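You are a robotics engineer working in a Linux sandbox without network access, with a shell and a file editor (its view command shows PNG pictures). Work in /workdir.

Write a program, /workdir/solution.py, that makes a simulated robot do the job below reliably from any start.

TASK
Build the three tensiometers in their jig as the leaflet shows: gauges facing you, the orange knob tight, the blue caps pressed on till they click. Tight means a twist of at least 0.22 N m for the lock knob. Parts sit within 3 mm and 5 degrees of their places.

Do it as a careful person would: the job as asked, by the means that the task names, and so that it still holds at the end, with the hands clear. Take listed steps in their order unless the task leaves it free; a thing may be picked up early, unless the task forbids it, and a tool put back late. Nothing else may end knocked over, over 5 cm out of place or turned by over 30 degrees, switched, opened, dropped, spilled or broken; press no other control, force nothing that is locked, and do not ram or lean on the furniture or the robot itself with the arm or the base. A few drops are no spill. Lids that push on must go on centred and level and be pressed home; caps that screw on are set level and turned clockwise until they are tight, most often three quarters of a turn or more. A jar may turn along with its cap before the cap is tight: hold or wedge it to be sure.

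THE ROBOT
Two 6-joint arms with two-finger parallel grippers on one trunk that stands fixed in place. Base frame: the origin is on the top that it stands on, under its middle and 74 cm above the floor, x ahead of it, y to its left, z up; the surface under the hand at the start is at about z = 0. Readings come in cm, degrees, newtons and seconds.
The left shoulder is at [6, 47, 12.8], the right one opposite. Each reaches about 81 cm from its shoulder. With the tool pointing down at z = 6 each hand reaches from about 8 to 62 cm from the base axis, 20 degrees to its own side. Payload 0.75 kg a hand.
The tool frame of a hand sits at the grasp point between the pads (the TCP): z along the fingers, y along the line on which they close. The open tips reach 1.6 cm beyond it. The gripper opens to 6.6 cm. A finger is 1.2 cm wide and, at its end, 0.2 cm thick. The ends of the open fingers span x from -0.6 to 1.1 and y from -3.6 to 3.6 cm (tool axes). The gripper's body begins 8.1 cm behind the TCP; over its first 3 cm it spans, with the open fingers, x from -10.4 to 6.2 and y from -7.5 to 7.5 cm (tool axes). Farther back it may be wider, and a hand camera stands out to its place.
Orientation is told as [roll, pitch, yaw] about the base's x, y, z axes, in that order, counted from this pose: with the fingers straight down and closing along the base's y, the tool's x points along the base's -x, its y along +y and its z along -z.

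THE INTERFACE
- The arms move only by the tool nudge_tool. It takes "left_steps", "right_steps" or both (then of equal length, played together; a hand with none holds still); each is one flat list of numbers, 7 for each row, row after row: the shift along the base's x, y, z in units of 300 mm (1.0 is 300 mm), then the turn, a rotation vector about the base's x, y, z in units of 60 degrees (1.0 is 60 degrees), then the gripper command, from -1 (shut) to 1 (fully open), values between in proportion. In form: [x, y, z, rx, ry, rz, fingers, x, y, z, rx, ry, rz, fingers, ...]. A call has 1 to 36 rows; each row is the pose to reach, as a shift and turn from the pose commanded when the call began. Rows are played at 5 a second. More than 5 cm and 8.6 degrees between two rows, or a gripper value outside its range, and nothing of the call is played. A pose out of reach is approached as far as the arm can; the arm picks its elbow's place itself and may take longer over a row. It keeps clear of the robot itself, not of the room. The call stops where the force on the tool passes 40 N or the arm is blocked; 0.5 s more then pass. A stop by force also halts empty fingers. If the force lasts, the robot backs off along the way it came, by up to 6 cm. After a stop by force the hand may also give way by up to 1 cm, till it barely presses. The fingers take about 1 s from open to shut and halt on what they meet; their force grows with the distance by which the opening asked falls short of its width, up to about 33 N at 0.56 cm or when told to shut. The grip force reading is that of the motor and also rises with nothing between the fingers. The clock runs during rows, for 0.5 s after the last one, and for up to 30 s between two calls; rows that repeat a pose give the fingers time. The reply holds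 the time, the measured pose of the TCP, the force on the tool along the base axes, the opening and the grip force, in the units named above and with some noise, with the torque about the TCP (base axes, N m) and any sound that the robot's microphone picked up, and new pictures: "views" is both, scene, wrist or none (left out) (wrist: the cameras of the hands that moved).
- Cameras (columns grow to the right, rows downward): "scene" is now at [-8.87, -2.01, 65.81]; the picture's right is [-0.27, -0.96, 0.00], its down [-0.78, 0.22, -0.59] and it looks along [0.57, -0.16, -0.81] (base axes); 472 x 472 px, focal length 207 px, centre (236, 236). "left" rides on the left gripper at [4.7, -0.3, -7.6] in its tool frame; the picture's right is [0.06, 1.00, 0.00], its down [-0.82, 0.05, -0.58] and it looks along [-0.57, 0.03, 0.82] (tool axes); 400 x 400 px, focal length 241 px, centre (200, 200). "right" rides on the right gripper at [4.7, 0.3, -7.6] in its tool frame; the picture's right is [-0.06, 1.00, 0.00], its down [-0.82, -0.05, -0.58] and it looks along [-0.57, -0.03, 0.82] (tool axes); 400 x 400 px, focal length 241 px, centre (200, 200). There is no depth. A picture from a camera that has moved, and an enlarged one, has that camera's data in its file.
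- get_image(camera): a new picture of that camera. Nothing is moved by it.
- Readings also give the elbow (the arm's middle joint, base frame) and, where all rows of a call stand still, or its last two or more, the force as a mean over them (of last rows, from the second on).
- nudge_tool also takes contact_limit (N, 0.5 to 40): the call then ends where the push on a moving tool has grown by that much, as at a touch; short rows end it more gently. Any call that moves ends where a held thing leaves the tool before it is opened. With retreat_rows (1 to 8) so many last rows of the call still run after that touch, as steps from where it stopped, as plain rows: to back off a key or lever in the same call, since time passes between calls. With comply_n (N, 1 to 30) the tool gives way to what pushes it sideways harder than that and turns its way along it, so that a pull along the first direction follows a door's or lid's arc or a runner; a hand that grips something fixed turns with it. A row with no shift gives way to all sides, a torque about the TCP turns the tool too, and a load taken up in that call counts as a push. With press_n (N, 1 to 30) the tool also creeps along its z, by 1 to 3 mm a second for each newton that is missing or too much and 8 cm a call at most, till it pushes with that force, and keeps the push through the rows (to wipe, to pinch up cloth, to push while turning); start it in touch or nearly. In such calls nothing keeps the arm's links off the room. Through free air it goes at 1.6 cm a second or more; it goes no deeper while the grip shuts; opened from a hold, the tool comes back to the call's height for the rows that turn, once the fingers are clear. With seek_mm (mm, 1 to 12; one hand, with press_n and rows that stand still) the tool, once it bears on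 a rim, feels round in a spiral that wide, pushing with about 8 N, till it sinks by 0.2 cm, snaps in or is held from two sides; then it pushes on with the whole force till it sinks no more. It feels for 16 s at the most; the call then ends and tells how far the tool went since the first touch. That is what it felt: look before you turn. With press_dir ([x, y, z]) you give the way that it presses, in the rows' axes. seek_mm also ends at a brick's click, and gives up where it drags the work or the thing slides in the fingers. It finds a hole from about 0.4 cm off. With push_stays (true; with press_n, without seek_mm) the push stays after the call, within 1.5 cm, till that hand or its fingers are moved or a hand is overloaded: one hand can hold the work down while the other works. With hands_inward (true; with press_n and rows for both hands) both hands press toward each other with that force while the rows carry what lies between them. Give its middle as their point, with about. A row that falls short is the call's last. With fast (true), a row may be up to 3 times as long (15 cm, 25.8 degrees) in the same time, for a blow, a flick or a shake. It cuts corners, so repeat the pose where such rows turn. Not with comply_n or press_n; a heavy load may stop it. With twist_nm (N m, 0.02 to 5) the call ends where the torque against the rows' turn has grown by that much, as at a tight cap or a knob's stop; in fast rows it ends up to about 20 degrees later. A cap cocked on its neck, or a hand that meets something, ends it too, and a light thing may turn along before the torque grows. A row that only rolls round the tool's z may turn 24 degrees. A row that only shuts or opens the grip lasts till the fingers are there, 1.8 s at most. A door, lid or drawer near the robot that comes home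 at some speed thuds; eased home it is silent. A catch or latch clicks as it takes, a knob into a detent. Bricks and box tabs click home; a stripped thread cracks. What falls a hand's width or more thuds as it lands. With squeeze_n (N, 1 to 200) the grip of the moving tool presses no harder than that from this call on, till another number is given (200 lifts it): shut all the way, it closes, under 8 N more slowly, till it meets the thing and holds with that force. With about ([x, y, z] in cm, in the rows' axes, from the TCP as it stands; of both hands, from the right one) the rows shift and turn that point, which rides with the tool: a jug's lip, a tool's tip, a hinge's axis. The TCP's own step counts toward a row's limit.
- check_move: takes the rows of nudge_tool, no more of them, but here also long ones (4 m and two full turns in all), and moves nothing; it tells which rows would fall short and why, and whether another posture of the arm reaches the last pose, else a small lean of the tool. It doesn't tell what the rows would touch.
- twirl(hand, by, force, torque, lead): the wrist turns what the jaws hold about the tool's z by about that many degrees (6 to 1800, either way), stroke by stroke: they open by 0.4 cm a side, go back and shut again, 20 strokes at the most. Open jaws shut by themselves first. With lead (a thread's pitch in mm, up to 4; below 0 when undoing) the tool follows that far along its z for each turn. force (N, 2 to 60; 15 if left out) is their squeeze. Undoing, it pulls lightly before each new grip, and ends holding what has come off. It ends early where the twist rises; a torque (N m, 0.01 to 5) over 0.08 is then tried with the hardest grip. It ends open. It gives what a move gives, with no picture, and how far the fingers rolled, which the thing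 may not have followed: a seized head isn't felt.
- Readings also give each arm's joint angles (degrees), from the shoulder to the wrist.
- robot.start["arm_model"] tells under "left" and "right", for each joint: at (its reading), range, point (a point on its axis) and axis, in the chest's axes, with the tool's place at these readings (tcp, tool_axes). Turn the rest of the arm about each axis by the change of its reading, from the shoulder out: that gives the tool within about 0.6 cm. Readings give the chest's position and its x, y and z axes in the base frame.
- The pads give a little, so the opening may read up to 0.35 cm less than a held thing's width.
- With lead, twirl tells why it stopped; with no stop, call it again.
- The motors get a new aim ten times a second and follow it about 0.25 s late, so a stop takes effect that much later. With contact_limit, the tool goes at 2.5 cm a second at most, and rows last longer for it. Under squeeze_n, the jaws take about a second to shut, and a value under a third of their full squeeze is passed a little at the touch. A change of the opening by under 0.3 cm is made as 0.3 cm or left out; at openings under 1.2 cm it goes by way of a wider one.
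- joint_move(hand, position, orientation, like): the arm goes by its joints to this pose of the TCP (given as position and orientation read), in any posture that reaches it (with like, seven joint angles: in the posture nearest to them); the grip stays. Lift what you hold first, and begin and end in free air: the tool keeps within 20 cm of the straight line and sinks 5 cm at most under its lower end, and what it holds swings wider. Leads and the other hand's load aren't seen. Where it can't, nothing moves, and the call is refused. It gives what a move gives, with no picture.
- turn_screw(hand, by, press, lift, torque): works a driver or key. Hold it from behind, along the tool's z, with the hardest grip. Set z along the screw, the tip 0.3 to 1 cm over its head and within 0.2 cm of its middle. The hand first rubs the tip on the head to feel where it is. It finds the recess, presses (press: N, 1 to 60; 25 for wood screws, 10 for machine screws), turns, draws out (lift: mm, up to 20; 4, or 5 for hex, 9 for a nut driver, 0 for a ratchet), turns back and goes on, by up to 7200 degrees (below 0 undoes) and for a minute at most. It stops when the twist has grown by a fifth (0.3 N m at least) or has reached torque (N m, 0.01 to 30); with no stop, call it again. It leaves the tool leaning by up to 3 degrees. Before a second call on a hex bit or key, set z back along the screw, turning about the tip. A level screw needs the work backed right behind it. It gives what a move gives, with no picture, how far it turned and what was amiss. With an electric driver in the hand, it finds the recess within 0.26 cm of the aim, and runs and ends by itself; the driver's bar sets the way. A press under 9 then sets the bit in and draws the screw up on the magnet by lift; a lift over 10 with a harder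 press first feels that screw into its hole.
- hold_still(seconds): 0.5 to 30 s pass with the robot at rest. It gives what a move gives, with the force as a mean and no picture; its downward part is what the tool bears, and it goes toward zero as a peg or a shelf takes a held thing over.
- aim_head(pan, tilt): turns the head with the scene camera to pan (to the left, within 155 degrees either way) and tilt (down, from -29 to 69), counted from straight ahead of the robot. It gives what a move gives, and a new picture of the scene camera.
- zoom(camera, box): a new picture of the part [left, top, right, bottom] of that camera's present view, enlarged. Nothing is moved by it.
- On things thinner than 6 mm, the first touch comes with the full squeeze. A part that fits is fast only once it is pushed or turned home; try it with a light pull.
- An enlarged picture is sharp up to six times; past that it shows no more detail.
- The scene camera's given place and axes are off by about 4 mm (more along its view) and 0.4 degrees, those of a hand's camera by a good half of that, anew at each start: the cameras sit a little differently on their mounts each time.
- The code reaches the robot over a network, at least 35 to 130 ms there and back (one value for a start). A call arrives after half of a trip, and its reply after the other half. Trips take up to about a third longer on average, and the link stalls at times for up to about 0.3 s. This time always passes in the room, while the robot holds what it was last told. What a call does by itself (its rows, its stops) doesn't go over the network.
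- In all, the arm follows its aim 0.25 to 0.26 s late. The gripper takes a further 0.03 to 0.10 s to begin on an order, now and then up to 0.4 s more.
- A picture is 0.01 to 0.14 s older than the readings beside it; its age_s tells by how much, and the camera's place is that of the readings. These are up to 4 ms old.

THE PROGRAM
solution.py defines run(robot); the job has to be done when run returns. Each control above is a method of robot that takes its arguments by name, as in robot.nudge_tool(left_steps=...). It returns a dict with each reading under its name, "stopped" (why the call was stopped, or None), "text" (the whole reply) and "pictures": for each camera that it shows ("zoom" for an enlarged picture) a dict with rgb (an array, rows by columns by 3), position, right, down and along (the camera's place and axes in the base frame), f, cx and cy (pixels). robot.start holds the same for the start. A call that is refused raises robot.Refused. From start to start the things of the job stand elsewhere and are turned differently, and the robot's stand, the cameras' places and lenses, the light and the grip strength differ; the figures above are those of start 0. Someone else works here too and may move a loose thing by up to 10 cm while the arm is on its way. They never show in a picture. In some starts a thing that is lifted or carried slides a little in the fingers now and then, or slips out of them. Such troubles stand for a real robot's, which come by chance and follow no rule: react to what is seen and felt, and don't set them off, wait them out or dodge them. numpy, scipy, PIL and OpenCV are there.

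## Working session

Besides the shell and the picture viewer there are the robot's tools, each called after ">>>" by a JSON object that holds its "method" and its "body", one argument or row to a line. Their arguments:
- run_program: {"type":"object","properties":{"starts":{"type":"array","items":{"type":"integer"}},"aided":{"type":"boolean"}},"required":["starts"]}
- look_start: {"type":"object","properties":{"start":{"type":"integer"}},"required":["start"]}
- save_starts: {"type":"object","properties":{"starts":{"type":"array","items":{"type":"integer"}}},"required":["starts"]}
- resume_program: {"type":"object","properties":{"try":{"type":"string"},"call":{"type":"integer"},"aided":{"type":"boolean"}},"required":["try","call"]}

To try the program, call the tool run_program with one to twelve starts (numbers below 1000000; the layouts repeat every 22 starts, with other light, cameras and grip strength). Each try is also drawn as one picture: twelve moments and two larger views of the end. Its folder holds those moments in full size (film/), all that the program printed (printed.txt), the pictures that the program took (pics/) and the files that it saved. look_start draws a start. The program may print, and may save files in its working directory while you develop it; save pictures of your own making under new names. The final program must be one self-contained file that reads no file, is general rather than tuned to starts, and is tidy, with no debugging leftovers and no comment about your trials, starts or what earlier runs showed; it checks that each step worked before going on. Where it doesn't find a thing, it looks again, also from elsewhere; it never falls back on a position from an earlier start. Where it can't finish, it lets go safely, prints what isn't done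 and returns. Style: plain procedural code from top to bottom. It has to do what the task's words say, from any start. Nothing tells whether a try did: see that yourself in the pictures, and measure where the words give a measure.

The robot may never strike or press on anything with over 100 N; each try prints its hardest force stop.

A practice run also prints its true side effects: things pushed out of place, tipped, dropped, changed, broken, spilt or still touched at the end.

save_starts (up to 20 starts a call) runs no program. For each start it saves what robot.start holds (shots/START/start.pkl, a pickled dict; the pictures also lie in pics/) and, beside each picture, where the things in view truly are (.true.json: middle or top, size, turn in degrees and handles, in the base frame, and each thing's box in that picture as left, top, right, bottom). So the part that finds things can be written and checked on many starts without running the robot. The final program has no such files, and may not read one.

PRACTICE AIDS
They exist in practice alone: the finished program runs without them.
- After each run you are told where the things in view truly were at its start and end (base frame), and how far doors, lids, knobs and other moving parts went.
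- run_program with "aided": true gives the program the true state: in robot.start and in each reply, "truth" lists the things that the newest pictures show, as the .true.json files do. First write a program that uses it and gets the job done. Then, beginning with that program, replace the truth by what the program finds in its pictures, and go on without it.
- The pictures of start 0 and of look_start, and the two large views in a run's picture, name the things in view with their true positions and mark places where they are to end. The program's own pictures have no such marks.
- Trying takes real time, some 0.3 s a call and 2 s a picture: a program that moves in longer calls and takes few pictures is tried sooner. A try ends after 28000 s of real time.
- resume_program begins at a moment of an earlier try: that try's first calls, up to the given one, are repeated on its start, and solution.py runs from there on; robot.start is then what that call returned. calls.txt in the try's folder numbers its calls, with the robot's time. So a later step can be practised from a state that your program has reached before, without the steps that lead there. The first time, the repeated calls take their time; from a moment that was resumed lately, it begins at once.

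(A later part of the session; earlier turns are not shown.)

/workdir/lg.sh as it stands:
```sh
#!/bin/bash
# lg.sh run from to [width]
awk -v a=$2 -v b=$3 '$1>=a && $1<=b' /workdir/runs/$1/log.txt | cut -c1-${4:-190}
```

```bash
cd /workdir && cat src/f_move.py src/g_plan.py
```

```text
# ---------------------------------------------------------------- moving

SOFTNESS = np.array([0.155, 0.155, 0.15, 0.52, 0.4, 0.5]) * DEG   # a joint's give for each N m
FRICTION = np.array([0.26, 0.25, 0.36, 0.14, 0.12, 0.22]) * DEG   # a joint's lag without load
DRAG = np.array([0, 0.05, 0, 0.05, 0.05, 0]) * DEG                # its further lag for each N m
PAD = np.array([0.33, 0, 0.8])                                    # the middle of the pads in the tool's frame
FINGER_SKIN, PALM_SKIN = skin(finger_shape(0, 1), 0.9), skin(PALM + HAND_CAMERA, 1.5)


def command_for(hand, joints, push=0):
    """The command that holds the joints so against weight and friction, and pushes down with this force."""
    arm, frames, weight = arms[hand], chain(hand, joints), weight_torques(hand, joints)
    force = -Z * push / 100
    pushing = np.r_[force, np.cross(apply(frames[6], PAD), force)] @ twists(frames)
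    return joints + arm['trim'] + SOFTNESS * (pushing - weight) + arm['way'] * (FRICTION + DRAG * np.abs(weight))


def row_to(hand, command):
    step = difference(chain(hand, command)[6], chain(hand, arms[hand]['aim'])[6])
    return [*step[:3] / 30, *step[3:] / (60 * DEG), arms[hand]['grip']]


def send(hand, commands, **options):
    """Plays joint commands as rows, with more rows where two lie far apart. False if the arm did not follow."""
    arm, fine = arms[hand], []
    for before, after in zip([arm['aim']] + commands, commands):
        step = difference(chain(hand, after)[6], chain(hand, before)[6])
        fine += list(np.linspace(before, after, 2 + int(max(norm(step[:3]) / 4.5, norm(step[3:]) / (8 * DEG))))[1:])
    for first in range(0, len(fine), 36):
        rows = [float(number) for command in fine[first:first + 36] for number in row_to(hand, command)]
        try:
            reply = note(link['robot'].nudge_tool(**{hand + '_steps': rows}, **options))
        except link['robot'].Refused:
            return False
        arm['aim'] = fine[first:first + 36][-1]
        if reply['stopped'] or 'out of reach' in reply['text']:
            arm['way'] = np.zeros(6)
            arm['aim'] = command_for(hand, arm['joints'])
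            return False
    return True


def follow(hand, path, push=None, **options):
    """Leads the joints along a path of readings. Without a push the way is taken to be free, and a miss is learnt from."""
    arm = arms[hand]
    anchor, commands = arm['joints'], []
    for joints in path:
        moving = np.abs(joints - anchor) > 0.05 * DEG
        arm['way'], anchor = np.where(moving, np.sign(joints - anchor), arm['way']), np.where(moving, joints, anchor)
        commands.append(command_for(hand, anchor, push or 0))
    followed = send(hand, commands, **options)
    if followed and push is None:
        arm['trim'] = arm['trim'] + 0.5 * (anchor - arm['joints']).clip(-DEG, DEG)
    return followed


def straight(hand, start, goal, pace):
    """The joint readings along a straight way of the tool, pace cm apart."""
    step = difference(goal, start)
    count = 1 + int(max(norm(step[:3]) / pace, norm(step[3:]) / (5 * DEG)))
    return [joints_to_read(hand, displaced(start, step * (index + 1) / count)) for index in range(count)]


def swing(hand, start, goal):
    """The joint readings along a way that is straight in the joints."""
    fine = np.linspace(start, goal, 13)
    tools = [chain(hand, joints)[6] for joints in fine]
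    steps = np.array([difference(b, a) for a, b in zip(tools, tools[1:])])
    rows = max(norm(steps[:, :3]).max() / 3.2, norm(steps[:, 3:]).max() / (6.5 * DEG), np.abs(fine[1] - start).max() / (9 * DEG))
    return list(np.linspace(start, goal, 2 + int(12 * rows))[1:])


def in_range(joints, slack=0.0):
    return (joints > JOINT_LOW - slack).all() and (joints < JOINT_HIGH + slack).all()


def is_playable(hand, path):
    steps = np.diff([arms[hand]['joints']] + path, axis=0)
    return all(in_range(joints, DEG) for joints in path) and np.abs(steps).max() < 25 * DEG


def move(hand, goal, pace=0.7, push=None, **options):
    path = straight(hand, pose(hand), goal, pace)
    return is_playable(hand, path) and follow(hand, path + path[-1:], push, **options)


def settle(hand, goal, point, tolerance):
    """Moves till a point of the tool's frame is this near to where the goal puts it, seen from above."""
    for _ in range(8):
        if not move(hand, goal):
            return False
        miss = apply(pose(hand), point) - apply(goal, point)
        if norm(miss[:2]) < tolerance and abs(miss[2]) < 0.15:
            return True
    return norm(miss) < 0.35


def set_fingers(hand, opening):
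    arms[hand]['grip'] = float(np.clip(opening / 3.3 - 1, -1, 1))
    send(hand, [arms[hand]['aim']] * 2)


def load_of(hand):
    return next((name for name, node in world.items() if node['parent'] == hand and node['shape']), None)


def other(hand):
    return HANDS[1 - HANDS.index(hand)]


def guards():
    """The room round the robot's own body that the arms refuse to enter, in the form of obstacles."""
    return [(MAST_GUARD, np.eye(4), 50)] + [(FOOT_GUARD, shift(*-arm['shoulder']), 20) for arm in arms.values()]


def obstacles(hand, but=()):
    """The shapes of all that this hand should keep off, each with the way into its frame and its reach."""
    found = [(node['shape'], inv(pose(name))) for name, node in world.items()
             if node['shape'] and name not in but and name not in riders(hand) and is_known(name)]
    found += [(arm_shape(other(hand), arms[other(hand)]['joints']), np.eye(4))] * (other(hand) not in but)
    return [(shape, back, reach_of(shape)) for shape, back in found]


def reach_of(shape):
    """How far a shape reaches from its origin."""
    return max(norm(solid['corners']).max() if 'planes' in solid else
               norm(solid['base'][:3, 3]) + np.hypot(solid['radius'], np.abs(solid['span']).max()) for solid in shape)


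def hand_points(opening):
    """Points on the outside of a hand with this opening, in the tool's frame."""
    finger = FINGER_SKIN + Y * opening / 2
    return np.vstack([finger, finger * (1, -1, 1), PALM_SKIN])


def clearance(points, things, table=True):
    """How far the points keep from the table and the things."""
    least = points[:, 2].min() if table else 3.0
    for shape, back, reach in things:
        own = apply(back, points)
        near = norm(own) < reach + 3
        if near.any():
            least = min(least, distance_to(shape, own[near]).min())
    return least


def strain(hand, T):
    """A cost for a pose of the tool that grows near the joints' limits, a stretched elbow and a straight wrist."""
    joints = joints_to_read(hand, T)
    if not in_range(joints) or joints[2] < 22 * DEG:
        return np.inf
    margins = np.minimum(joints - JOINT_LOW, JOINT_HIGH - joints)
    lacks = np.r_[55 * DEG - joints[2], 35 * DEG - joints[4], joints[4] - 112 * DEG,
                  15 * DEG - margins[[1, 3, 5]], 15 * DEG - 8 * margins[0]].clip(0)
    return ((lacks / (12 * DEG)) ** 2).sum() + 0.15 * joints[3] ** 2 + 0.05 * joints[5] ** 2


def is_allowed(hand, T):
    """Asks the robot whether it can come down to a pose, and a little nearer still, if that lies close to its body."""
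    if clearance(apply(T, hand_points(6.6)), guards(), table=False) > 2.5:
        return True
    body = min((np.zeros(3), arms[hand]['shoulder']), key=lambda point: norm(point - T[:3, 3]))
    inward = (body - T[:3, 3]) * (1, 1, 0)
    poses = raised(hand, T, 22), shift(z=3) @ T, shift(*0.3 * inward / norm(inward)) @ T
    rows = [float(number) for pose_ in poses for number in row_to(hand, command_for(hand, joints_to_read(hand, pose_)))]
    return 'short' not in link['robot'].check_move(**{hand + '_steps': rows})['text']


def raised(hand, T, height):
    """The tool's pose lifted to a height, drawn in and unbent as far as the arm needs for that."""
    if T[2, 3] >= height:
        return T
    T = shift(z=height - T[2, 3]) @ T
    inward = (arms[hand]['shoulder'] - chain(hand, joints_for(hand, T))[4][:3, 3]) * (1, 1, 0)
    for _ in range(20):
        if joints_to_read(hand, T)[2] < 25 * DEG:
            T = shift(*inward / norm(inward)) @ T
    return tool_at(hand, joints_to_read(hand, T).clip(JOINT_LOW, JOINT_HIGH))


def travel(hand, goal):
    """Takes the hand to a pose by the lowest way that is clear."""
    start, things, load = pose(hand), obstacles(hand), load_of(hand)
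    own = points = hand_points(arms[hand]['opening'])
    if load:
        points = np.vstack([own, apply(world[load]['local'], skin(world[load]['shape'], 1.2))])

    def room_at(T):
        return min(clearance(apply(T, points), things), clearance(apply(T, own), guards(), table=False) + 0.5)

    best, best_lack = None, np.inf
    for height in (0, 12, 16, 20, 24, 28, 32, 37):
        up, over = raised(hand, start, height), raised(hand, goal, height)
        legs = (straight(hand, start, up, 2.0), swing(hand, joints_to_read(hand, up), joints_to_read(hand, over)),
                straight(hand, over, goal, 1.8))
        if is_playable(hand, sum(legs, [])):
            wanted = (min(room_at(start), 0.6), 2.3, min(room_at(goal), 0.6))
            lack = max(room - min(room_at(tool_at(hand, joints)) for joints in leg) for room, leg in zip(wanted, legs))
            if lack < best_lack - 0.1:
                best, best_lack = sum(legs, []), lack
            if lack < 0.3:
                break
    return best_lack < 1.2 and follow(hand, best + best[-1:] * 2)


def park(hand):
    """Takes the hand up and aside, out of the pictures and out of the other arm's way."""
    goal = shift(*arms[hand]['shoulder'] * (1, 1, 0)) @ shift(23, 0, 29) @ pointing(0, 10 * DEG)
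    return norm(difference(goal, pose(hand))[:3]) < 5 or travel(hand, goal)


# ---------------------------------------------------------------- the parts and how to hold them

def grips(width, centres, headings, leans, best_lean, short=0.0, dislike=0.0):
    """Poses of the tool in a part's frame, with the pads at these centres or short of them.
    Each has a cost for being far from the best lean and from the first centre."""
    return [dict(pose=shift(*centre) @ pointing(heading * DEG, lean * DEG) @ shift(*-PAD - Z * short), width=width,
                 cost=dislike + abs(lean - best_lean) / 40 + norm(np.subtract(centre, centres[0])) / 6)
            for centre in centres for heading in headings for lean in leans]


def round_grips(width, heights, leans, best_lean, middle):
    """Grips on a round part: for it standing, for it lying, and for only shifting it."""
    centres = np.outer(heights, Z)
    return (grips(width, centres, [0], leans, best_lean) + grips(width, centres, [0], (45, 57, 68, -45, -57), 57, 0.3, 3)
            + grips(width, [Z * middle], [0], (90, 70, 110, -90, -70, -110, 130, -130), 90, 0.4, MAKESHIFT))


MAKESHIFT = 30   # a grip of this cost or more only serves to lay a part down anew
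ALL_ROUND = [frame(Z * angle * DEG) for angle in range(0, 360, 15)]
LYING = [frame(Y * np.pi / 2), frame(Y * np.pi / 2) @ frame(Z * np.pi)]
UPSIDE_DOWN = frame(Y * np.pi)

# entry: how high over its seat a part first meets what takes it; lift: how far up it is free of its holder;
# push: the force that seats it; stands: how high over its seat it stays till it is turned home;
# turns: the turns that leave it looking the same; rests: how it can be laid down; falls: how else it may land.
DEFAULTS = dict(lift=3.0, stands=0.0, turns=ALL_ROUND, skews=[0], spins=[0], rests=LYING, falls=[UPRIGHT])
KINDS = {
    'tip': dict(DEFAULTS, entry=3.0, push=7, grips=round_grips(2.2, [4.4], (15, 30, 45, 57), 45, 3.2)),
    **{colour: dict(DEFAULTS, entry=1.5, push=8, grips=round_grips(2.2, heights, (15, 30, 45, 57, 68), 35, length / 2),
                    turns=ALL_ROUND + [shift(z=length) @ UPSIDE_DOWN @ turn for turn in ALL_ROUND[::12]])
       for (colour, length), heights in zip(SHAFT_LENGTH.items(), ((4.5, 6.3), (4.5, 6.3, 8.3), (4.5, 6.3, 8.3, 10.3)))},
    'bar': dict(DEFAULTS, entry=7.6, lift=2.0, push=8, turns=ALL_ROUND[::12], skews=(0, -4, 4, -8, 8), rests=[UPRIGHT], falls=[],
                grips=grips(4.0, [(0, 0, 1.25)], [90], (-18, -9, 0, 9, 18), 0)
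                + grips(4.0, [(0, y, 1.25) for y in (-3.5, 3.5)], [90], (-18, 0, 18), 0, dislike=5)
                + grips(4.0, [(0, y, 1.25) for y in (7, -7, 11, -11)], [90], (-18, 0, 18), 0, dislike=MAKESHIFT)),
    'knob': dict(DEFAULTS, entry=1.35, lift=2.0, push=3, stands=0.5, skews=(0, -6, 6), rests=[UPRIGHT] + LYING,
                 falls=[UPSIDE_DOWN, frame(Y * 50 * DEG)],
                 grips=round_grips(2.9, [1.6], range(-30, 46, 15), 15, 1.4) + grips(2.9, [Z * 1.3], [0], [-22], 15, 0.4, 2)),
    'head': dict(DEFAULTS, entry=1.6, push=5, turns=[UPRIGHT], spins=(0, -30, 30, -60, 60, -90, 90),
                 rests=[frame(X * np.pi / 2), frame(-X * np.pi / 2), frame(-Y * np.pi / 2)], falls=[UPRIGHT, frame(Y * np.pi / 2)],
                 grips=[grip for grip in grips(3.0, [Z * 3.5], (0, -15, 15, 180, 165, 195, 150, 210), range(-60, 61, 15), 15)
                        if distance_to(HEAD[2:], apply(grip['pose'], hand_points(2.85))).min() > 0.45]
                 + grips(5.0, [(-1, 0, 3.0)], (90, -90), (45, 57, 68, -45, -57), 50, dislike=4)
                 + grips(5.0, [(-1, 0, 2.7)], (90, -90), (90, 70, 110, -90, -70, -110), 90, dislike=MAKESHIFT)
                 + grips(3.0, [Z * 2.7], [180], (90, 110, -90), 90, dislike=MAKESHIFT)),
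    'cap': dict(DEFAULTS, entry=0.95, lift=2.0, push=22, skews=(0, -6, 6), rests=[UPRIGHT] + LYING, falls=[UPSIDE_DOWN],
                grips=round_grips(2.4, [1.35], range(-30, 46, 15), 25, 0.9) + grips(2.4, [Z], [0], [-22], 25, 0.4, 2)),
}


def kind_of(name):
    return next(KINDS[word] for word in name.split() if word in KINDS)


def opening_for(width):
    return min(6.6, width + 1.8)


def list_seats():
    """Each part, in the leaflet's order, with the thing that takes it and its place on that thing."""
    seats = {f'tip {index}': ('jig', (0, y, PLATE_TOP)) for index, y in enumerate(STATIONS.values())}
    seats.update({f'{colour} shaft': (f'tip {index}', (0, 0, 5.0)) for index, colour in enumerate(STATIONS)})
    seats.update(bar=('jig', (0, 0, POST_TOP)), knob=('jig', (0, -POST_Y, POST_TOP + BAR_THICKNESS)))
    seats.update({f'head {index}': (f'{colour} shaft', (0, 0, SHAFT_LENGTH[colour] - 1.6)) for index, colour in enumerate(STATIONS)})
    seats.update({f'cap {index}': (f'head {index}', (0, 0, 4.5)) for index in range(3)})
    return seats


SEATS = list_seats()


def seat_of(name):
    base, at = SEATS[name]
    return frame(Z * yaw_of(pose('jig')), apply(pose(base), at))


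def height_of(name):
    return pose(name)[2, 3] - seat_of(name)[2, 3]


def is_seated(name):
    miss = pose(name)[:3, 3] - seat_of(name)[:3, 3]
    return norm(miss[:2]) < 0.35 and -0.3 < miss[2] < kind_of(name)['stands'] + 0.25 and tilt_of(pose(name)) < 7 * DEG


# ---------------------------------------------------------------- planning

def pose_cost(hand, T, width, rise, things):
    """What speaks against working at this pose of the tool and coming to it from above."""
    if T[2, 2] > -0.3:
        return np.inf
    high = shift(z=rise) @ T
    cost = strain(hand, T) + strain(hand, high) / 2
    if cost > 30 or np.abs(joints_to_read(hand, high) - joints_to_read(hand, T)).max() > 70 * DEG:
        return np.inf
    points = apply(T, hand_points(opening_for(width)))
    for height in (0, rise / 2, rise):
        room = clearance(points + Z * height, things)
        if room < 0.1:
            return np.inf
        cost += (max(0, 1.8 - room) / 1.1) ** 2
    return cost


def hover_height(name, T):
    """How far above T the tool is clear of a part's top."""
    return max(3.0, extent(name)[:, 2].max() + 2.5 - T[2, 3])


def skewed(T, angle_deg):
    """A grip leant to one finger's side; the part will line up with the pads as they shut."""
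    pads = apply(T, PAD)
    return shift(*pads + Z * abs(angle_deg) / 28) @ frame(np.cross(Z, T[:3, 1]) * angle_deg * DEG) @ shift(*-pads) @ T


def best_take(hand, name, grip, most, jitter):
    """The cost and the pose, in the part's frame, of the best way round to take it with a grip; None over the most."""
    kind, place, things, options = kind_of(name), pose(name), obstacles(hand, [other(hand)]) + guards(), []
    top = extent(name)[:, 2].max()
    for turn in kind['turns']:
        for skew in kind['skews'] if tilt_of(place) < 20 * DEG else [0]:
            T = place @ turn @ skewed(grip['pose'], skew)
            cost = pose_cost(hand, T, grip['width'], max(3.0, top + 2.5 - T[2, 3]), things)
            options.append((cost + abs(skew) / 3 + jitter * link['random'].random(), T))
    for cost, T in sorted(options, key=lambda option: option[0]):
        if cost < most and is_allowed(hand, T):
            return cost, inv(place) @ T


def plan_grip(name, jitter=0.0):
    """Chooses the hand, how it takes a part, how it holds it and how far turned it sets it. Jitter varies the choice."""
    kind, seat, best, best_cost = kind_of(name), seat_of(name), None, MAKESHIFT
    for hand in HANDS:
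        things = obstacles(hand, [other(hand), name])
        for grip in sorted(kind['grips'], key=lambda grip: grip['cost']):
            if grip['cost'] >= best_cost:
                break
            options = [(pose_cost(hand, seat @ frame(Z * spin * DEG) @ turn @ grip['pose'], grip['width'], kind['entry'] + 1.5, things)
                        + np.sqrt(abs(spin)) / 2 + jitter * link['random'].random(), turn @ grip['pose'], spin * DEG)
                       for turn in kind['turns'] for spin in ([0] if is_seated(name) else kind['spins'])]
            cost, hold, spin = min(options, key=lambda option: option[0])
            cost += grip['cost'] + 0.4 * (hand != link['worker'])
            taken = cost < best_cost and best_take(hand, name, grip, best_cost - cost, jitter)
            if taken:
                best, best_cost = dict(name=name, hand=hand, take=taken[1], hold=hold, spin=spin, width=grip['width']), cost + taken[0]
    return best


def free_places(hand, name, hold, width):
    """Poses in which a part that is held so can be laid on the table, the best first."""
    whole, things, options = skin(world[name]['shape'], 1.0), obstacles(hand, [other(hand), name]) + guards(), []
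    for rest in kind_of(name)['rests']:
        rest = resting(name, rest, 0)
        if (rest @ hold)[2, 2] > -0.5 or abs((rest @ hold)[2, 1]) > 0.2:
            continue
        for x, y, yaw in np.mgrid[13:44:5, -52:37:8, 0:360:30].reshape(3, -1).T:
            place = frame(Z * yaw * DEG, (x, y, 0)) @ shift(*apply(rest, whole.mean(0)) * (-1, -1, 0)) @ rest
            cost = pose_cost(hand, place @ hold, width, 4, things)
            room = cost < 10 and clearance(apply(place, whole), things, table=False)
            if room > 1.5:
                options.append((cost + 3 - room + norm(place[:2, 3] - pose(name)[:2, 3]) / 20 + tilt_of(rest)
                                + abs(y - seat_of(name)[1, 3]) / 30, place))
    return [place for _, place in sorted(options, key=lambda option: option[0])]


def good_place(name, places):
    """One of these places from where a part can be taken straight to its seat."""
    node, before = world[name], dict(world[name])
    for index in (0, 1, 2, 4, 7, 12, 20, 35, 60, 100):
        if index < len(places):
            node.update(parent=None, local=places[index])
            plan = plan_grip(name)
            node.update(before)
            if plan:
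                return places[index]


def plan_relay(name, jitter):
    """Chooses how to take a part that can't go straight to its seat, and a better place for it."""
    options = [(taken[0] + grip['cost'] % MAKESHIFT, taken[1], hand, grip) for hand in HANDS for grip in kind_of(name)['grips']
               if (taken := best_take(hand, name, grip, MAKESHIFT, jitter))]
    for _, take, hand, grip in sorted(options, key=lambda option: option[0])[:12]:
        place = good_place(name, free_places(hand, name, grip['pose'], grip['width']))
        if place is not None:
            return dict(name=name, hand=hand, take=take, hold=grip['pose'], place=place, width=grip['width'])


def plan_for(name, jitter):
    """Plans the next move of a part. Where a spare one like it is easier to get, that takes over its name."""
    for spare in [name] + [twin for twin in SEATS if world[twin]['shape'] is world[name]['shape'] and twin > name]:
        world[name], world[spare] = world[spare], world[name]
        plan = is_known(name) and plan_grip(name, jitter)
        if plan:
            return plan
        world[name], world[spare] = world[spare], world[name]
    return is_known(name) and plan_relay(name, jitter)
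```

```bash
cd /workdir && cat src/h_job.py
```

```text
# ---------------------------------------------------------------- looking

FIXTURES = ('jig', 'shaft board', 'gauge board')


def parts():
    return [name for name in FIXTURES + tuple(SEATS) if is_known(name)]


def extent(name, margin=0.0):
    """Points that enclose a thing, with a margin."""
    points = skin(world[name]['shape'], 3)
    return apply(pose(name), block(points.min(0) - margin, points.max(0) + margin)['corners'])


def around(point, size):
    return block(np.subtract(point, size), np.add(point, size))['corners']


def look(camera, names, points=None):
    """Takes a picture and tracks these things in it."""
    view = snap(camera, box_round(camera, points))
    return {name: track(view, name) for name in names}


def survey():
    """Parks the arms and takes enlarged pictures of the whole mat from the head."""
    for hand in HANDS:
        park(hand)
    return [snap('scene', box) for box in link['boxes']]


def nearest_hand(point):
    return min(HANDS, key=lambda hand: norm(point - arms[hand]['shoulder']))


def take_vantage(hand, target, distance, heading_deg):
    """Brings a hand's camera to look at a point, about this far off and about from this side.
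    The elbow stays over the table, for a wall may stand at its left end."""
    set_fingers(hand, 6.6)
    things, points = obstacles(hand), hand_points(6.6)
    toward = target - arms[hand]['shoulder']
    options = []
    for turn, lean, farther in np.mgrid[-90:91:15, 0:46:15, 0:13:4].reshape(3, -1).T:
        R = pointing(np.arctan2(toward[1], toward[0]) + (heading_deg + turn) * DEG, lean * DEG)
        T = shift(*target - apply(R @ arms[hand]['mount'], np.array([0, -0.3, 0.95]) * (distance + farther))) @ R
        if chain(hand, joints_to_read(hand, T))[2][1, 3] < arms['left']['shoulder'][1] + 4:
            options.append((strain(hand, T) + abs(turn) / 30 + abs(lean - 15) / 40 + farther / 4, T))
    for cost, T in sorted(options, key=lambda option: option[0])[:60]:
        eye = (T @ arms[hand]['mount'])[:3, 3]
        if cost < 20 and clearance(apply(T, points), things + guards()) > 2.9 and clearance(np.linspace(eye, target, 12)[:8], things) > 1:
            return travel(hand, T)
    return False


def search_by_hand(name):
    """Pictures of the table from the hands' cameras, one after the other, beginning where a thing was last seen."""
    last = world[name].get('last seen', np.zeros(3))
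    for target in sorted(np.mgrid[16:45:26, -60:31:22, 0:1].reshape(3, -1).T, key=lambda spot: norm(spot - last)):
        hand = nearest_hand(target)
        park(other(hand))
        if take_vantage(hand, target, 28, 0):
            yield snap(hand)


def close_view(name):
    """A picture of a part from the nearer hand; None if that can't get there."""
    spot = extent(name).mean(0)
    hand = nearest_hand(spot)
    park(other(hand))
    return snap(hand, box_round(hand, extent(name, 3))) if take_vantage(hand, spot, 30 if name == 'bar' else 19, 0) else None


def find_again(name, views):
    """Finds a thing that has gone from its place. A part may have tumbled, and is looked at from near."""
    if name not in SEATS:
        return find(name, views)
    ways, deviations = kind_of(name)['rests'] + kind_of(name)['falls'], spread(0.3, 0.3, 6, 6)
    rests = [resting(name, way, level) for way in ways for level in (0, BOARD_TOP, POST_TOP + BAR_THICKNESS)]
    eye, middle = pose(views[0]['camera'])[:3, 3], skin(coloured(name, 0), 0.7).mean(0)
    found = search_for(name, views, rests, 10)
    for _ in range(3):
        if not found:
            break
        T = best_of(found)[0]
        put(name, None, T, deviations)
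        view = close_view(name)
        if not view:
            return True
        nearer = sightings(view, name, [T] + [guess for rest in rests for guess in turned_about(name, rest, eye, apply(T, middle))], 10)
        if nearer and adopt(name, *best_of(nearer), deviations):
            return True
        found = [one for one in found if norm(apply(one[1], middle) - apply(T, middle)) > 3]
    return False


def turns_up_at(name, places, views):
    """Whether a part shows in one of these places, each a parent and a pose in it."""
    for parent, local in places:
        put(name, parent, local, spread(0.15, 0.4, 4, 10 * (not is_round(name))))
        if track(max(views, key=lambda view: len(visible_edges(view, name, pose(name))[0])), name, least=0.6):
            view = close_view(name)
            if not view or track(view, name, least=0.6):
                return True
    forget(name)
    return False


def recover(name, views, changes):
    """Looks for a lost thing on its way into its seat, wherever the table has changed, and where it last stood."""
    if name in SEATS and 'last seen' in world[name] and norm((world[name]['last seen'] - seat_of(name)[:3, 3])[:2]) < 3:
        heights = np.linspace(0, kind_of(name)['entry'], 2 + int(kind_of(name)['entry']))
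        turns_up_at(name, [('jig', inv(pose('jig')) @ seat_of(name) @ shift(z=height)) for height in heights], views)
    return is_known(name) or find_again(name, changes) or 'home' in world[name] and turns_up_at(name, [world[name]['home']], views)


def locate(name):
    """Looks over the table again, and finds anew a part and whatever loose thing is no longer where it was."""
    views = survey()
    things = [thing for thing in FIXTURES[1:] + tuple(SEATS) if thing == name or world[thing]['parent'] is None]
    for thing in filter(is_known, things):
        seen = [track(view, thing) for view in views]
        if False in seen and True not in seen:
            lose(thing)
    changes = [with_changes(view, first) for view, first in zip(views, link['first survey'])]
    for thing in things:
        if not is_known(thing):
            recover(thing, views, changes)
    return is_known(name) or find_again(name, views) or any(find_again(name, [view]) for view in search_by_hand(name))


def get_bearings():
    """Finds every thing and learns how the arms and the cameras truly sit. False if there is no jig to be seen."""
    picture = note(link['robot'].aim_head(pan=-20, tilt=57))['pictures']['scene']
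    put('scene camera', None, camera_reading(picture), spread(0.3, 0.55, 0.4, 0.4))
    link['boxes'] = [box_round('scene', block((3, y - 21, 0), (47, y + 21, 8))['corners']) for y in (17, -17, -50)]
    views = link['first survey'] = survey()
    whole = snap('scene')
    learn_mat(whole)
    list_things()
    for name in FIXTURES + ('bar', 'knob', 'cap 0', 'cap 1', 'cap 2'):
        find(name, views)
    for view in views:
        for name in parts():
            track(view, name)
    mark_leaflet(whole)
    for hand in HANDS:
        for opening in (6.6, 2.0):
            set_fingers(hand, opening)
            view = snap(hand)
            track(view, hand)
        learn_mat(view)
    for name in FIXTURES:
        if not is_known(name) and not any(find(name, [view]) for view in search_by_hand(name)):
            return False
    for hand in HANDS[::-1]:
        park(other(hand))
        for heading in (-60, 0, 60):
            if take_vantage(hand, apply(pose('jig'), (0, 0, 4)), 26, heading):
                look(hand, parts())
    return True


# ---------------------------------------------------------------- taking and setting a part

def root_of(name):
    return name if world[name]['parent'] is None else root_of(world[name]['parent'])


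def holds(hand, width):
    return abs(arms[hand]['opening'] - width + 0.15) < 0.4


def loosen_in_hand(hand, name, slide, swivel_deg):
    """Takes in that a part may have slid along the pads and swivelled between them."""
    loosen(name, np.array([slide, 0.02, slide, 0.3 * DEG, swivel_deg * DEG, 0.3 * DEG]), pose(hand) @ shift(*PAD))


def take(plan):
    """Looks at a part from above and from near, and grips it. False if it is not in the hand then."""
    hand, name, root = plan['hand'], plan['name'], root_of(plan['name'])
    link['worker'] = hand
    park(other(hand))
    set_fingers(hand, opening_for(plan['width']))
    if not travel(hand, shift(z=hover_height(name, pose(name) @ plan['take'])) @ pose(name) @ plan['take']):
        return False
    if root != 'jig':
        loosen_on_table(root, 0.3, 2)
    seen = look(hand, riders(root), extent(root, 2))
    if not seen[name] or not move(hand, shift(z=1.5) @ pose(name) @ plan['take'], 1.2):
        return False
    if not look(hand, [root] + [name] * (name != root), extent(name, 2))[name]:
        return False
    if not settle(hand, pose(name) @ plan['take'], PAD, 0.1):
        return False
    set_fingers(hand, 0)
    if not holds(hand, plan['width']):
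        set_fingers(hand, opening_for(plan['width']))
        return False
    world[name]['home'] = world[name]['parent'], world[name]['local']
    put(name, hand, inv(plan['hold']), np.zeros(6))
    loosen(name, spread(0.14, 0.12, 2.5, 2.5), pose(hand) @ shift(*PAD))
    return True


def lift(plan, height):
    """Raises a held part. False if it has left the fingers."""
    move(plan['hand'], shift(z=height) @ pose(plan['hand']), 0.5, push=0)
    return holds(plan['hand'], plan['width'])


def lead_of(name, height):
    """The point of a part that has to be right at this height over its seat, and where it has to be.
    On the bar it is the hole for the next shaft or stud."""
    if name == 'bar':
        pins = [(y, apply(pose(colour + ' shaft'), Z * SHAFT_LENGTH[colour])) for colour, y in reversed(STATIONS.items())]
        for y, top in pins + [(y, apply(pose('jig'), (0, y, top))) for y, top in STUDS]:
            if top[2] < seat_of(name)[2, 3] + height + 0.7:
                return Y * y, top
    return np.zeros(3), seat_of(name)[:3, 3]


def tool_for(plan, height):
    """The tool's pose that holds a part at this height over its seat."""
    goal = seat_of(plan['name']) @ frame(Z * plan['spin'], Z * height)
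    point, target = lead_of(plan['name'], height)
    return shift(*(target - apply(goal, point))[:2].clip(-0.5, 0.5) + plan['aside']) @ goal @ inv(world[plan['name']]['local'])


def line_up(plan, entry):
    """Looks at a held part and at its seat, and brings it just over the height at which it enters."""
    hand, name = plan['hand'], plan['name']
    bases = [rider for rider in riders('jig')[1:] if rider == SEATS[name][0] or name == 'bar' and 'shaft' in rider]
    for base in bases:
        loosen(base, spread(0.08, 0.03, 1, 1))
    names = ['jig'] + bases + [name]
    loosen_in_hand(hand, name, 0.2, 4)
    both = np.vstack([extent(name, 1), around(apply(seat_of(name), Z * entry), 2.5)])
    seen = [look(hand, names, both)[name], look('scene', names, np.vstack([both, around(seat_of(name)[:3, 3], 5)]))[name]]
    if not any(seen) or not settle(hand, tool_for(plan, entry + 0.9), world[name]['local'][:3, 3], 0.3):
        return False
    loosen_in_hand(hand, name, 0.05, 1)
    look(hand, names, None if name == 'bar' else around(apply(seat_of(name), Z * (entry + 1.2)), 2.8))
    return settle(hand, tool_for(plan, entry + 0.3), apply(world[name]['local'], lead_of(name, entry + 0.3)[0]), 0.06)


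def lower(plan):
    """Lowers a held part step by step, pushing harder where it is held up. Gives the height at which it stays."""
    hand, name, kind = plan['hand'], plan['name'], kind_of(plan['name'])
    push, floor = 0, -0.15 if 'cap' in name else 0.06
    for _ in range(45):
        height = height_of(name)
        step = 0.35 if kind['entry'] - height < 0.5 or name == 'bar' else 0.6
        if not move(hand, tool_for(plan, max(height - step, floor - 0.2)), 0.15, push) or not holds(hand, plan['width']):
            break
        if height_of(name) < floor or 'cap' in name and link['snapped']:
            break
        if height_of(name) < height - 0.12:
            push = max(0, push - 2) if push < 10 else push
        elif push >= kind['push']:
            break
        else:
            push = min(kind['push'], push + 2.5 + push / 3)
    height = height_of(name)
    follow(hand, [arms[hand]['joints']] * 3, push=0)
    return height


def even_out(hand, name):
    """Sets a seated shaft upright over its socket, and the bar to the back of its play, against the gauges' droop."""
    if 'shaft' in name:
        miss = apply(pose('jig'), Y * STATIONS[name.split()[0]]) - pose(name)[:3, 3]
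        if norm(miss[:2]) > 0.1:
            move(hand, shift(*miss[:2].clip(-0.3, 0.3)) @ pose(hand), push=0)
    if name == 'bar':
        move(hand, shift(0.25) @ pose(hand), push=0)
        for colour, y in STATIONS.items():
            put(colour + ' shaft', 'jig', shift(0, y, PLATE_TOP + 5), spread(0.08, 0.04, 0.7, 0))


def let_go(plan, parent):
    """Opens the fingers and rises clear of a part."""
    hand, name = plan['hand'], plan['name']
    attach(name, parent)
    loosen(name, spread(0.1, 0.3, 2, 2))
    set_fingers(hand, opening_for(plan['width']))
    move(hand, shift(z=min(4.0, hover_height(name, pose(hand)))) @ pose(hand), 1.0)


def check(hand, name):
    """Looks at a part that was let go, from the hand and from the head. True if it shows in its seat."""
    seen = [look(hand, ['jig', name], extent(name, 2))[name], look('scene', ['jig', name], extent(name, 5))[name]]
    return any(seen) and is_seated(name)


FEELERS = 0.15 * np.array([(0, 0), (0, 0), (0, 0), (1, 0), (-1, 0), (0, 1), (0, -1), (0, 0)])


def insert(plan):
    """Brings a held part to its seat and lets it go there; where it is held up, it is lined up again, then tried a
    little aside. False if it is lost or does not go in."""
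    hand, name, kind = plan['hand'], plan['name'], kind_of(plan['name'])
    entry, plan['aside'] = kind['entry'], np.zeros(2)
    if not travel(hand, tool_for(plan, entry + 2.7)):
        return False
    for plan['aside'] in FEELERS:
        if not holds(hand, plan['width']):
            return False
        if not line_up(plan, entry):
            loosen_in_hand(hand, name, 0.4, 8)
            continue
        height = lower(plan)
        if height < kind['stands'] + 0.3 and holds(hand, plan['width']):
            even_out(hand, name)
            let_go(plan, 'jig')
            return True
        entry = min(kind['entry'], height + 0.4) if name == 'bar' else entry
        lift(plan, entry + 1.2 - height)
    return False


def lay_down(plan):
    """Frees the hand: lays its part on a free place of the table, or notes that the part has slipped out."""
    hand, name = plan['hand'], plan['name']
    set_fingers(hand, 0)
    if arms[hand]['opening'] < 0.5:
        return lose(name)
    parent, local = world[name]['home']
    places = [plan['place']] if 'place' in plan else free_places(hand, name, plan['hold'], plan['width'])
    for place in [good_place(name, places), *places[:3], pose(parent) @ local @ plan['take'] @ inv(plan['hold'])]:
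        if place is not None and travel(hand, shift(z=3.5) @ place @ plan['hold']):
            loosen_in_hand(hand, name, 0.3, 6)
            look(hand, [name], extent(name, 1))
            move(hand, shift(z=0.1) @ place @ inv(world[name]['local']), 0.4, push=0)
            break
        set_fingers(hand, 0)
        if arms[hand]['opening'] < 0.5:
            return lose(name)
    else:
        move(hand, shift(z=-extent(name)[:, 2].min()) @ pose(hand), 0.4, push=0, contact_limit=10)
    let_go(plan, None)
    look(hand, [name], extent(name, 3))


def fit(name):
    """Takes a part to its seat, and begins anew where something goes wrong."""
    link['snapped'] = False
    for attempt in range(8):
        if attempt % 3 == 2 and is_known(name):
            lose(name)
        if (attempt or not is_known(name)) and not locate(name) and attempt > 1:
            break
        if is_seated(name):
            return True
        plan = plan_for(name, min(attempt, 3))
        if not plan or not take(plan):
            continue
        if lift(plan, kind_of(name)['lift'] + 0.5) and 'place' not in plan and insert(plan) and check(plan['hand'], name):
            return True
        if load_of(plan['hand']):
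            lay_down(plan)
    return is_seated(name)


# ---------------------------------------------------------------- the knob, the gauges and the caps

def tighten():
    """Turns the knob in quarter turns that keep the fingers off the green shaft, till two grips in a row meet the full twist."""
    def grip(heading_deg):
        return shift(z=height_of('knob') + 2.3) @ seat_of('knob') @ pointing(heading_deg * DEG, 0)

    _, hand, heading = min((sum(strain(hand, grip(heading - back)) for back in (0, 45, 90)), hand, heading)
                           for hand in HANDS for heading in (135, -45))
    park(other(hand))
    set_fingers(hand, 3.9)
    if not travel(hand, shift(z=2.5) @ grip(heading)):
        return False
    held_up = tight = False
    for stroke in range(36):
        if stroke % 4 == 0 or held_up:
            put('knob', 'jig', shift(0, -POST_Y, (inv(pose('jig')) @ pose('knob'))[2, 3]), spread(0.02, 0.12, 0.5, 5))
            look(hand, ['jig', 'bar', 'knob'], extent('knob', 2))
        if not settle(hand, grip(heading), Z, 0.1):
            break
        set_fingers(hand, 0)
        if not holds(hand, 2.9):
            break
        start = arms[hand]['joints']
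        angles = np.arange(1, 31) * (1.5 if held_up else 3) * DEG
        follow(hand, [start + np.eye(6)[5] * angle for angle in angles], push=2, twist_nm=0.32 if held_up else 0.3)
        twisted = 'torque' in (link['reply']['stopped'] or '')
        tight, held_up = held_up and twisted and height_of('knob') < 0.15, twisted
        set_fingers(hand, 3.9)
        if tight:
            break
    set_fingers(hand, 3.9)
    move(hand, shift(z=3) @ pose(hand), 1.0)
    loosen('knob', spread(0.02, 0.12, 0.5, 5))
    return check(hand, 'knob') and tight and height_of('knob') < 0.15


def turn_of(name):
    return yaw_of(inv(seat_of(name)) @ pose(name))


def straighten(name):
    """Turns a seated gauge till it faces the front."""
    for attempt in range(3):
        plan = abs(turn_of(name)) > 1.8 * DEG and plan_grip(name, attempt)
        if not plan:
            break
        hand = plan['hand']
        if take(plan):
            look(hand, [name], extent(name, 1))
            move(hand, pose(name) @ frame(-Z * turn_of(name)) @ inv(world[name]['local']), push=0)
            let_go(plan, 'jig')
        check(hand, name)
    return is_seated(name) and abs(turn_of(name)) < 4 * DEG


def press_home(name):
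    """Presses a cap with the shut fingertips till it snaps, unless it has done so already."""
    hand = link['worker']
    if link['snapped']:
        return True
    tips = shift(-0.35, 0, -1.7)
    options = [shift(*apply(pose(name), Z * 1.8)) @ pointing(heading * DEG, lean * DEG) @ tips for heading in range(0, 360, 30) for lean in (0, 10, 20)]
    goal = min(options, key=lambda T: strain(hand, shift(z=2) @ T) + 3 * tilt_of(T @ pointing(0, 0)))
    set_fingers(hand, 0.8)
    if travel(hand, shift(z=1.5) @ goal) and settle(hand, shift(z=0.4) @ goal, Z * 1.7, 0.1):
        for push in (0, 8, 15, 21, 26, 31):
            if link['snapped'] or not move(hand, shift(z=-0.3) @ goal, 0.15, push):
                break
        move(hand, shift(z=3) @ goal, 0.5, push=0)
    set_fingers(hand, 4.2)
    loosen(name, spread(0.1, 0.15, 2, 2))
    return check(hand, name) and link['snapped']


def finish(name):
    """Does what a part needs once it is in its seat."""
    return tighten() if name == 'knob' else straighten(name) if 'head' in name else 'cap' not in name or press_home(name)


def build():
    """Goes through the leaflet. Gives what is left undone."""
    names = list(SEATS)
    if not get_bearings():
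        return names
    for index, name in enumerate(names):
        if not any(fit(name) and finish(name) for _ in range(2)):
            return names[index:]
    for hand in HANDS:
        park(hand)
    for name in names[8:]:
        loosen(name, spread(0.05, 0.03, 1, 2))
    look('scene', ['jig'] + names[3:], extent('jig', 9))
    return [name for name in names[8:11] if not straighten(name)]


def run(robot):
    begin(robot)
    undone = build()
    for hand in HANDS:
        park(hand)
    print('Not done: ' + ', '.join(undone) if undone else 'The three tensiometers are built.')
```

>>> {"method": "resume_program", "body": {
  "try": "034_start6",
  "call": 72
}}

```text
start 6: the program ran to its end; ended at 284 s after 91 calls; force stops 0; side effects: none; picture: runs/035_start6/film.png
truly, at the start (base frame, cm): porous tip middle [33.9, 31.3, 4.9], turned 174.0 degrees; tensiometer shaft middle [41.6, 24.2, 5.4], turned 174.0 degrees; gauge head middle [37.4, -26.7, 4.4], turned -62.0 degrees; porous tip middle [33.2, 25.1, 4.9], turned 174.0 degrees; tensiometer shaft middle [40.9, 18.1, 6.4], turned 174.0 degrees; gauge head middle [38.9, -33.1, 4.4], turned -85.0 degrees; porous tip middle [32.6, 19.0, 4.9], turned 174.0 degrees; tensiometer shaft middle [42.2, 30.4, 7.4], turned 174.0 degrees; steady bar middle [17.4, -1.6, 0.6], turned -94.0 degrees; filler cap middle [14.2, -22.4, 0.9], turned 172.0 degrees; filler cap middle [9.5, -19.5, 0.9], turned -168.0 degrees; filler cap middle [16.0, -30.0, 0.9], turned 145.0 degrees; lock knob middle [19.2, -39.1, 1.1], turned 167.0 degrees; shaft board middle [37.4, 24.7, 1.8], turned -96.0 degrees; gauge board middle [38.7, -33.3, 1.5], turned -76.0 degrees
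truly, at the end (base frame, cm): porous tip middle [30.5, 5.4, 4.9], turned 135.0 degrees; tensiometer shaft middle [41.4, 24.3, 5.4], turned 173.0 degrees; gauge head middle [37.4, -26.7, 4.4], turned -62.0 degrees; porous tip middle [39.9, 26.7, 2.7], turned 115.0 degrees; tensiometer shaft middle [40.8, 18.2, 6.4], turned 174.0 degrees; gauge head middle [38.9, -33.1, 4.4], turned -85.0 degrees; porous tip middle [30.5, -2.1, 4.9], turned -179.0 degrees; tensiometer shaft middle [42.1, 30.5, 7.4], turned 174.0 degrees; gauge head middle [40.6, -40.1, 4.4], turned -70.0 degrees; steady bar middle [17.4, -1.6, 0.6], turned -94.0 degrees; filler cap middle [14.2, -22.4, 0.9], turned 172.0 degrees; filler cap middle [9.5, -19.5, 0.9], turned -168.0 degrees; filler cap middle [16.0, -30.0, 0.9], turned 145.0 degrees; lock knob middle [19.2, -39.1, 1.1], turned 167.0 degrees; gauge board middle [38.7, -33.3, 1.5], turned -76.0 degrees; leaflet middle [59.8, -39.2, 13.3], turned -86.0 degrees
```

```bash
cd /workdir && cat runs/035_start6/printed.txt | tail; ./lg.sh 035_start6 0 1000 220 | grep -v "  move"
```

```text
72 CHECKPOINT tip 1 72
73 travel left True t 136.80 q [ -1. -18.  95.   4.  93.  -0.] miss [ 0.04  0.08 -0.16]
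76 SIGHT scene camera tip 1 150 1.62 [38.1 25.4  1.4] t90 y-65; 1.57 [37.2 24.9  2.5] t91 y109; 1.46 [38.2 25.5  1.3] t90 y120;
77 fingers left 6.60 6.60 0.10
78 travel left True t 146.90 q [-30.  -1. 124.   4.  28.  -1.] miss [0.29 0.14 0.03]
78 TAKE_VANTAGE ['left'] True
79 SIGHT left camera tip 1 76 1.69 [36.9 25.   2.7] t90 y-55; 1.68 [36.9 24.9  2.7] t90 y-88; 1.65 [36.8 25.   2.7] t90 y109;
79 ADOPT tip 1 True [36.87 24.95  2.7 ] tilt 90 yaw -57 fit 0.90 col 0.93
79 FIND_AGAIN ['tip 1'] True
79 LOCATE ['tip 1'] True
79 PLAN tip 1 left at [32.38 18.58  1.57] tilt 0 (head -82 lean 30 z 6.8) (head -76 lean 30 z 6.9) spin 0 w 2.20
80 fingers left 4.00 4.00 0.00
81 travel left True t 157.70 q [-37.  10. 111. -28.  42.  66.] miss [0.17 0.01 0.17]
82 look left shaft board + 0.91,0.86 d0.13 | tip 1 + 0.83,1.00 d0.03 | yellow shaft + 0.96,1.00 d0.02 
84 look left shaft board + 0.82,0.92 d0.02 | tip 1 + 0.84,1.00 d0.01 
86 fingers left 0 2.08 33.00
86 TAKE ['tip 1'] True
87 LIFT ['tip 1'] True
88 travel left True t 169.20 q [-63.  32.  74.  -6.  45.  20.] miss [-0.27 -0.07  0.21]
89 look left jig + 0.74,0.87 d0.08 | tip 1 + 0.82,1.00 d0.26 
90 look scene jig + 0.78,0.97 d0.03 | tip 1 ? 
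92 look left jig + 0.67,0.94 d0.04 | tip 1 + 0.90,1.00 d0.01 
93 LINE_UP ['tip 1'] True
100 LOWER ['tip 1'] -0.03
101 fingers left 4.00 3.98 0.10
102 INSERT ['tip 1'] True
103 look left jig + 0.83,0.94 d0.06 | tip 1 + 0.85,1.00 d0.15 
104 look scene jig + 0.79,0.98 d0.03 | tip 1 ? 
104 CHECK ['left', 'tip 1'] True
104 FIT tip 1 True [-0.01 -0.06 -0.03  0.03 -0.2   0.37] t 186.60
104 CHECKPOINT tip 2 104
104 PLAN tip 2 none
105 travel left True t 194.80 q [ -1. -18.  96.   4.  93.   0.] miss [ 0.06 -0.04 -0.08]
108 LOCATE ['tip 2'] True
108 PLAN tip 2 none
111 SIGHT scene camera tip 2 150 1.57 [38.2 25.5  1.2] t90 y-61; 1.47 [37.1 24.9  2.6] t91 y-60; 1.46 [37.  24.8  2.7] t91 y-80;
112 fingers left 6.60 6.58 0.20
113 travel left True t 205.90 q [-30.  -1. 124.   4.  27.  -1.] miss [0.12 0.04 0.06]
113 TAKE_VANTAGE ['left'] True
114 SIGHT left camera tip 2 76 1.80 [36.8 24.9  2.7] t90 y-51; 1.69 [36.8 24.9  2.7] t90 y113; 1.50 [36.8 25.   2.8] t90 y112;
114 ADOPT tip 2 True [36.83 24.92  2.71] tilt 90 yaw -62 fit 0.90 col 0.95
114 FIND_AGAIN ['tip 2'] True
114 LOCATE ['tip 2'] True
114 PLAN tip 2 none
115 travel left True t 213.90 q [ -1. -18.  96.   4.  93.   0.] miss [-0.03 -0.16 -0.23]
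118 LOCATE ['tip 2'] True
118 PLAN tip 2 none
121 LOCATE ['tip 2'] True
121 PLAN tip 2 none
124 SIGHT scene camera tip 2 150 1.44 [37.1 24.9  2.5] t91 y-58; 1.43 [36.8 24.8  2.9] t91 y120; 1.40 [37.  24.8  2.7] t91 y-86;
125 fingers left 6.60 6.58 0.00
126 travel left True t 226.60 q [-32.  -3. 123.   5.  30.  -1.] miss [0.32 0.06 0.15]
126 TAKE_VANTAGE ['left'] True
127 SIGHT left camera tip 2 76 1.71 [36.8 24.9  2.7] t90 y127; 1.68 [36.8 24.9  2.7] t90 y-64; 1.64 [36.8 24.9  2.7] t90 y-43;
127 ADOPT tip 2 True [36.81 24.89  2.73] tilt 90 yaw 124 fit 0.91 col 0.93
127 FIND_AGAIN ['tip 2'] True
127 LOCATE ['tip 2'] True
127 PLAN tip 2 none
128 travel left True t 234.80 q [ -1. -18.  96.   3.  93.   0.] miss [-0.03 -0.18 -0.12]
131 LOCATE ['tip 2'] True
131 PLAN tip 2 none
134 LOCATE ['tip 2'] True
134 PLAN tip 2 none
134 FIT tip 2 False [  6.87  34.78   1.06 -17.76  88.95  20.58] t 234.80
134 CHECKPOINT tip 2 134
134 PLAN tip 2 none
137 LOCATE ['tip 2'] True
137 PLAN tip 2 none
140 SIGHT scene camera tip 2 150 1.53 [36.8 24.8  2.8] t91 y-60; 1.41 [37.1 24.9  2.5] t91 y-60; 1.23 [37.  24.9  2.6] t91 y-72;
141 fingers left 6.60 6.58 0.00
142 travel left True t 251.80 q [-32.  -4. 124.   4.  31.  -0.] miss [ 0.15  0.05 -0.01]
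142 TAKE_VANTAGE ['left'] True
143 SIGHT left camera tip 2 76 1.68 [36.8 24.9  2.7] t90 y141; 1.67 [36.8 24.9  2.8] t90 y-57; 1.64 [36.8 24.9  2.7] t90 y-64;
143 ADOPT tip 2 True [36.83 24.9   2.72] tilt 90 yaw 139 fit 0.92 col 0.93
143 FIND_AGAIN ['tip 2'] True
143 LOCATE ['tip 2'] True
143 PLAN tip 2 none
144 travel left True t 260.10 q [ -1. -19.  96.   4.  93.   0.] miss [-0.19 -0.24 -0.01]
147 LOCATE ['tip 2'] True
147 PLAN tip 2 none
150 LOCATE ['tip 2'] True
150 PLAN tip 2 none
153 SIGHT scene camera tip 2 150 1.72 [38.1 25.5  1.3] t90 y-75; 1.49 [38.2 25.6  1.1] t90 y-74; 1.45 [36.9 24.8  2.7] t91 y107;
154 fingers left 6.60 6.58 0.00
155 travel left True t 273.40 q [-30.  -1. 124.   4.  27.   0.] miss [0.21 0.14 0.12]
155 TAKE_VANTAGE ['left'] True
156 SIGHT left camera tip 2 76 1.71 [36.8 24.9  2.8] t90 y-76; 1.34 [36.8 24.9  2.7] t90 y-48; 1.11 [37.  24.7  2.5] t89 y-76;
156 ADOPT tip 2 True [36.82 24.89  2.71] tilt 90 yaw -69 fit 0.91 col 0.93
156 FIND_AGAIN ['tip 2'] True
156 LOCATE ['tip 2'] True
156 PLAN tip 2 none
157 travel left True t 281.60 q [ -1. -19.  96.   4.  93.  -0.] miss [-0.14 -0.12 -0.22]
160 LOCATE ['tip 2'] True
160 PLAN tip 2 none
163 LOCATE ['tip 2'] True
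163 PLAN tip 2 none
163 FIT tip 2 False [  6.88  34.8    1.05 -20.44  88.21  17.89] t 281.60
163 GAVE UP tip 2
```

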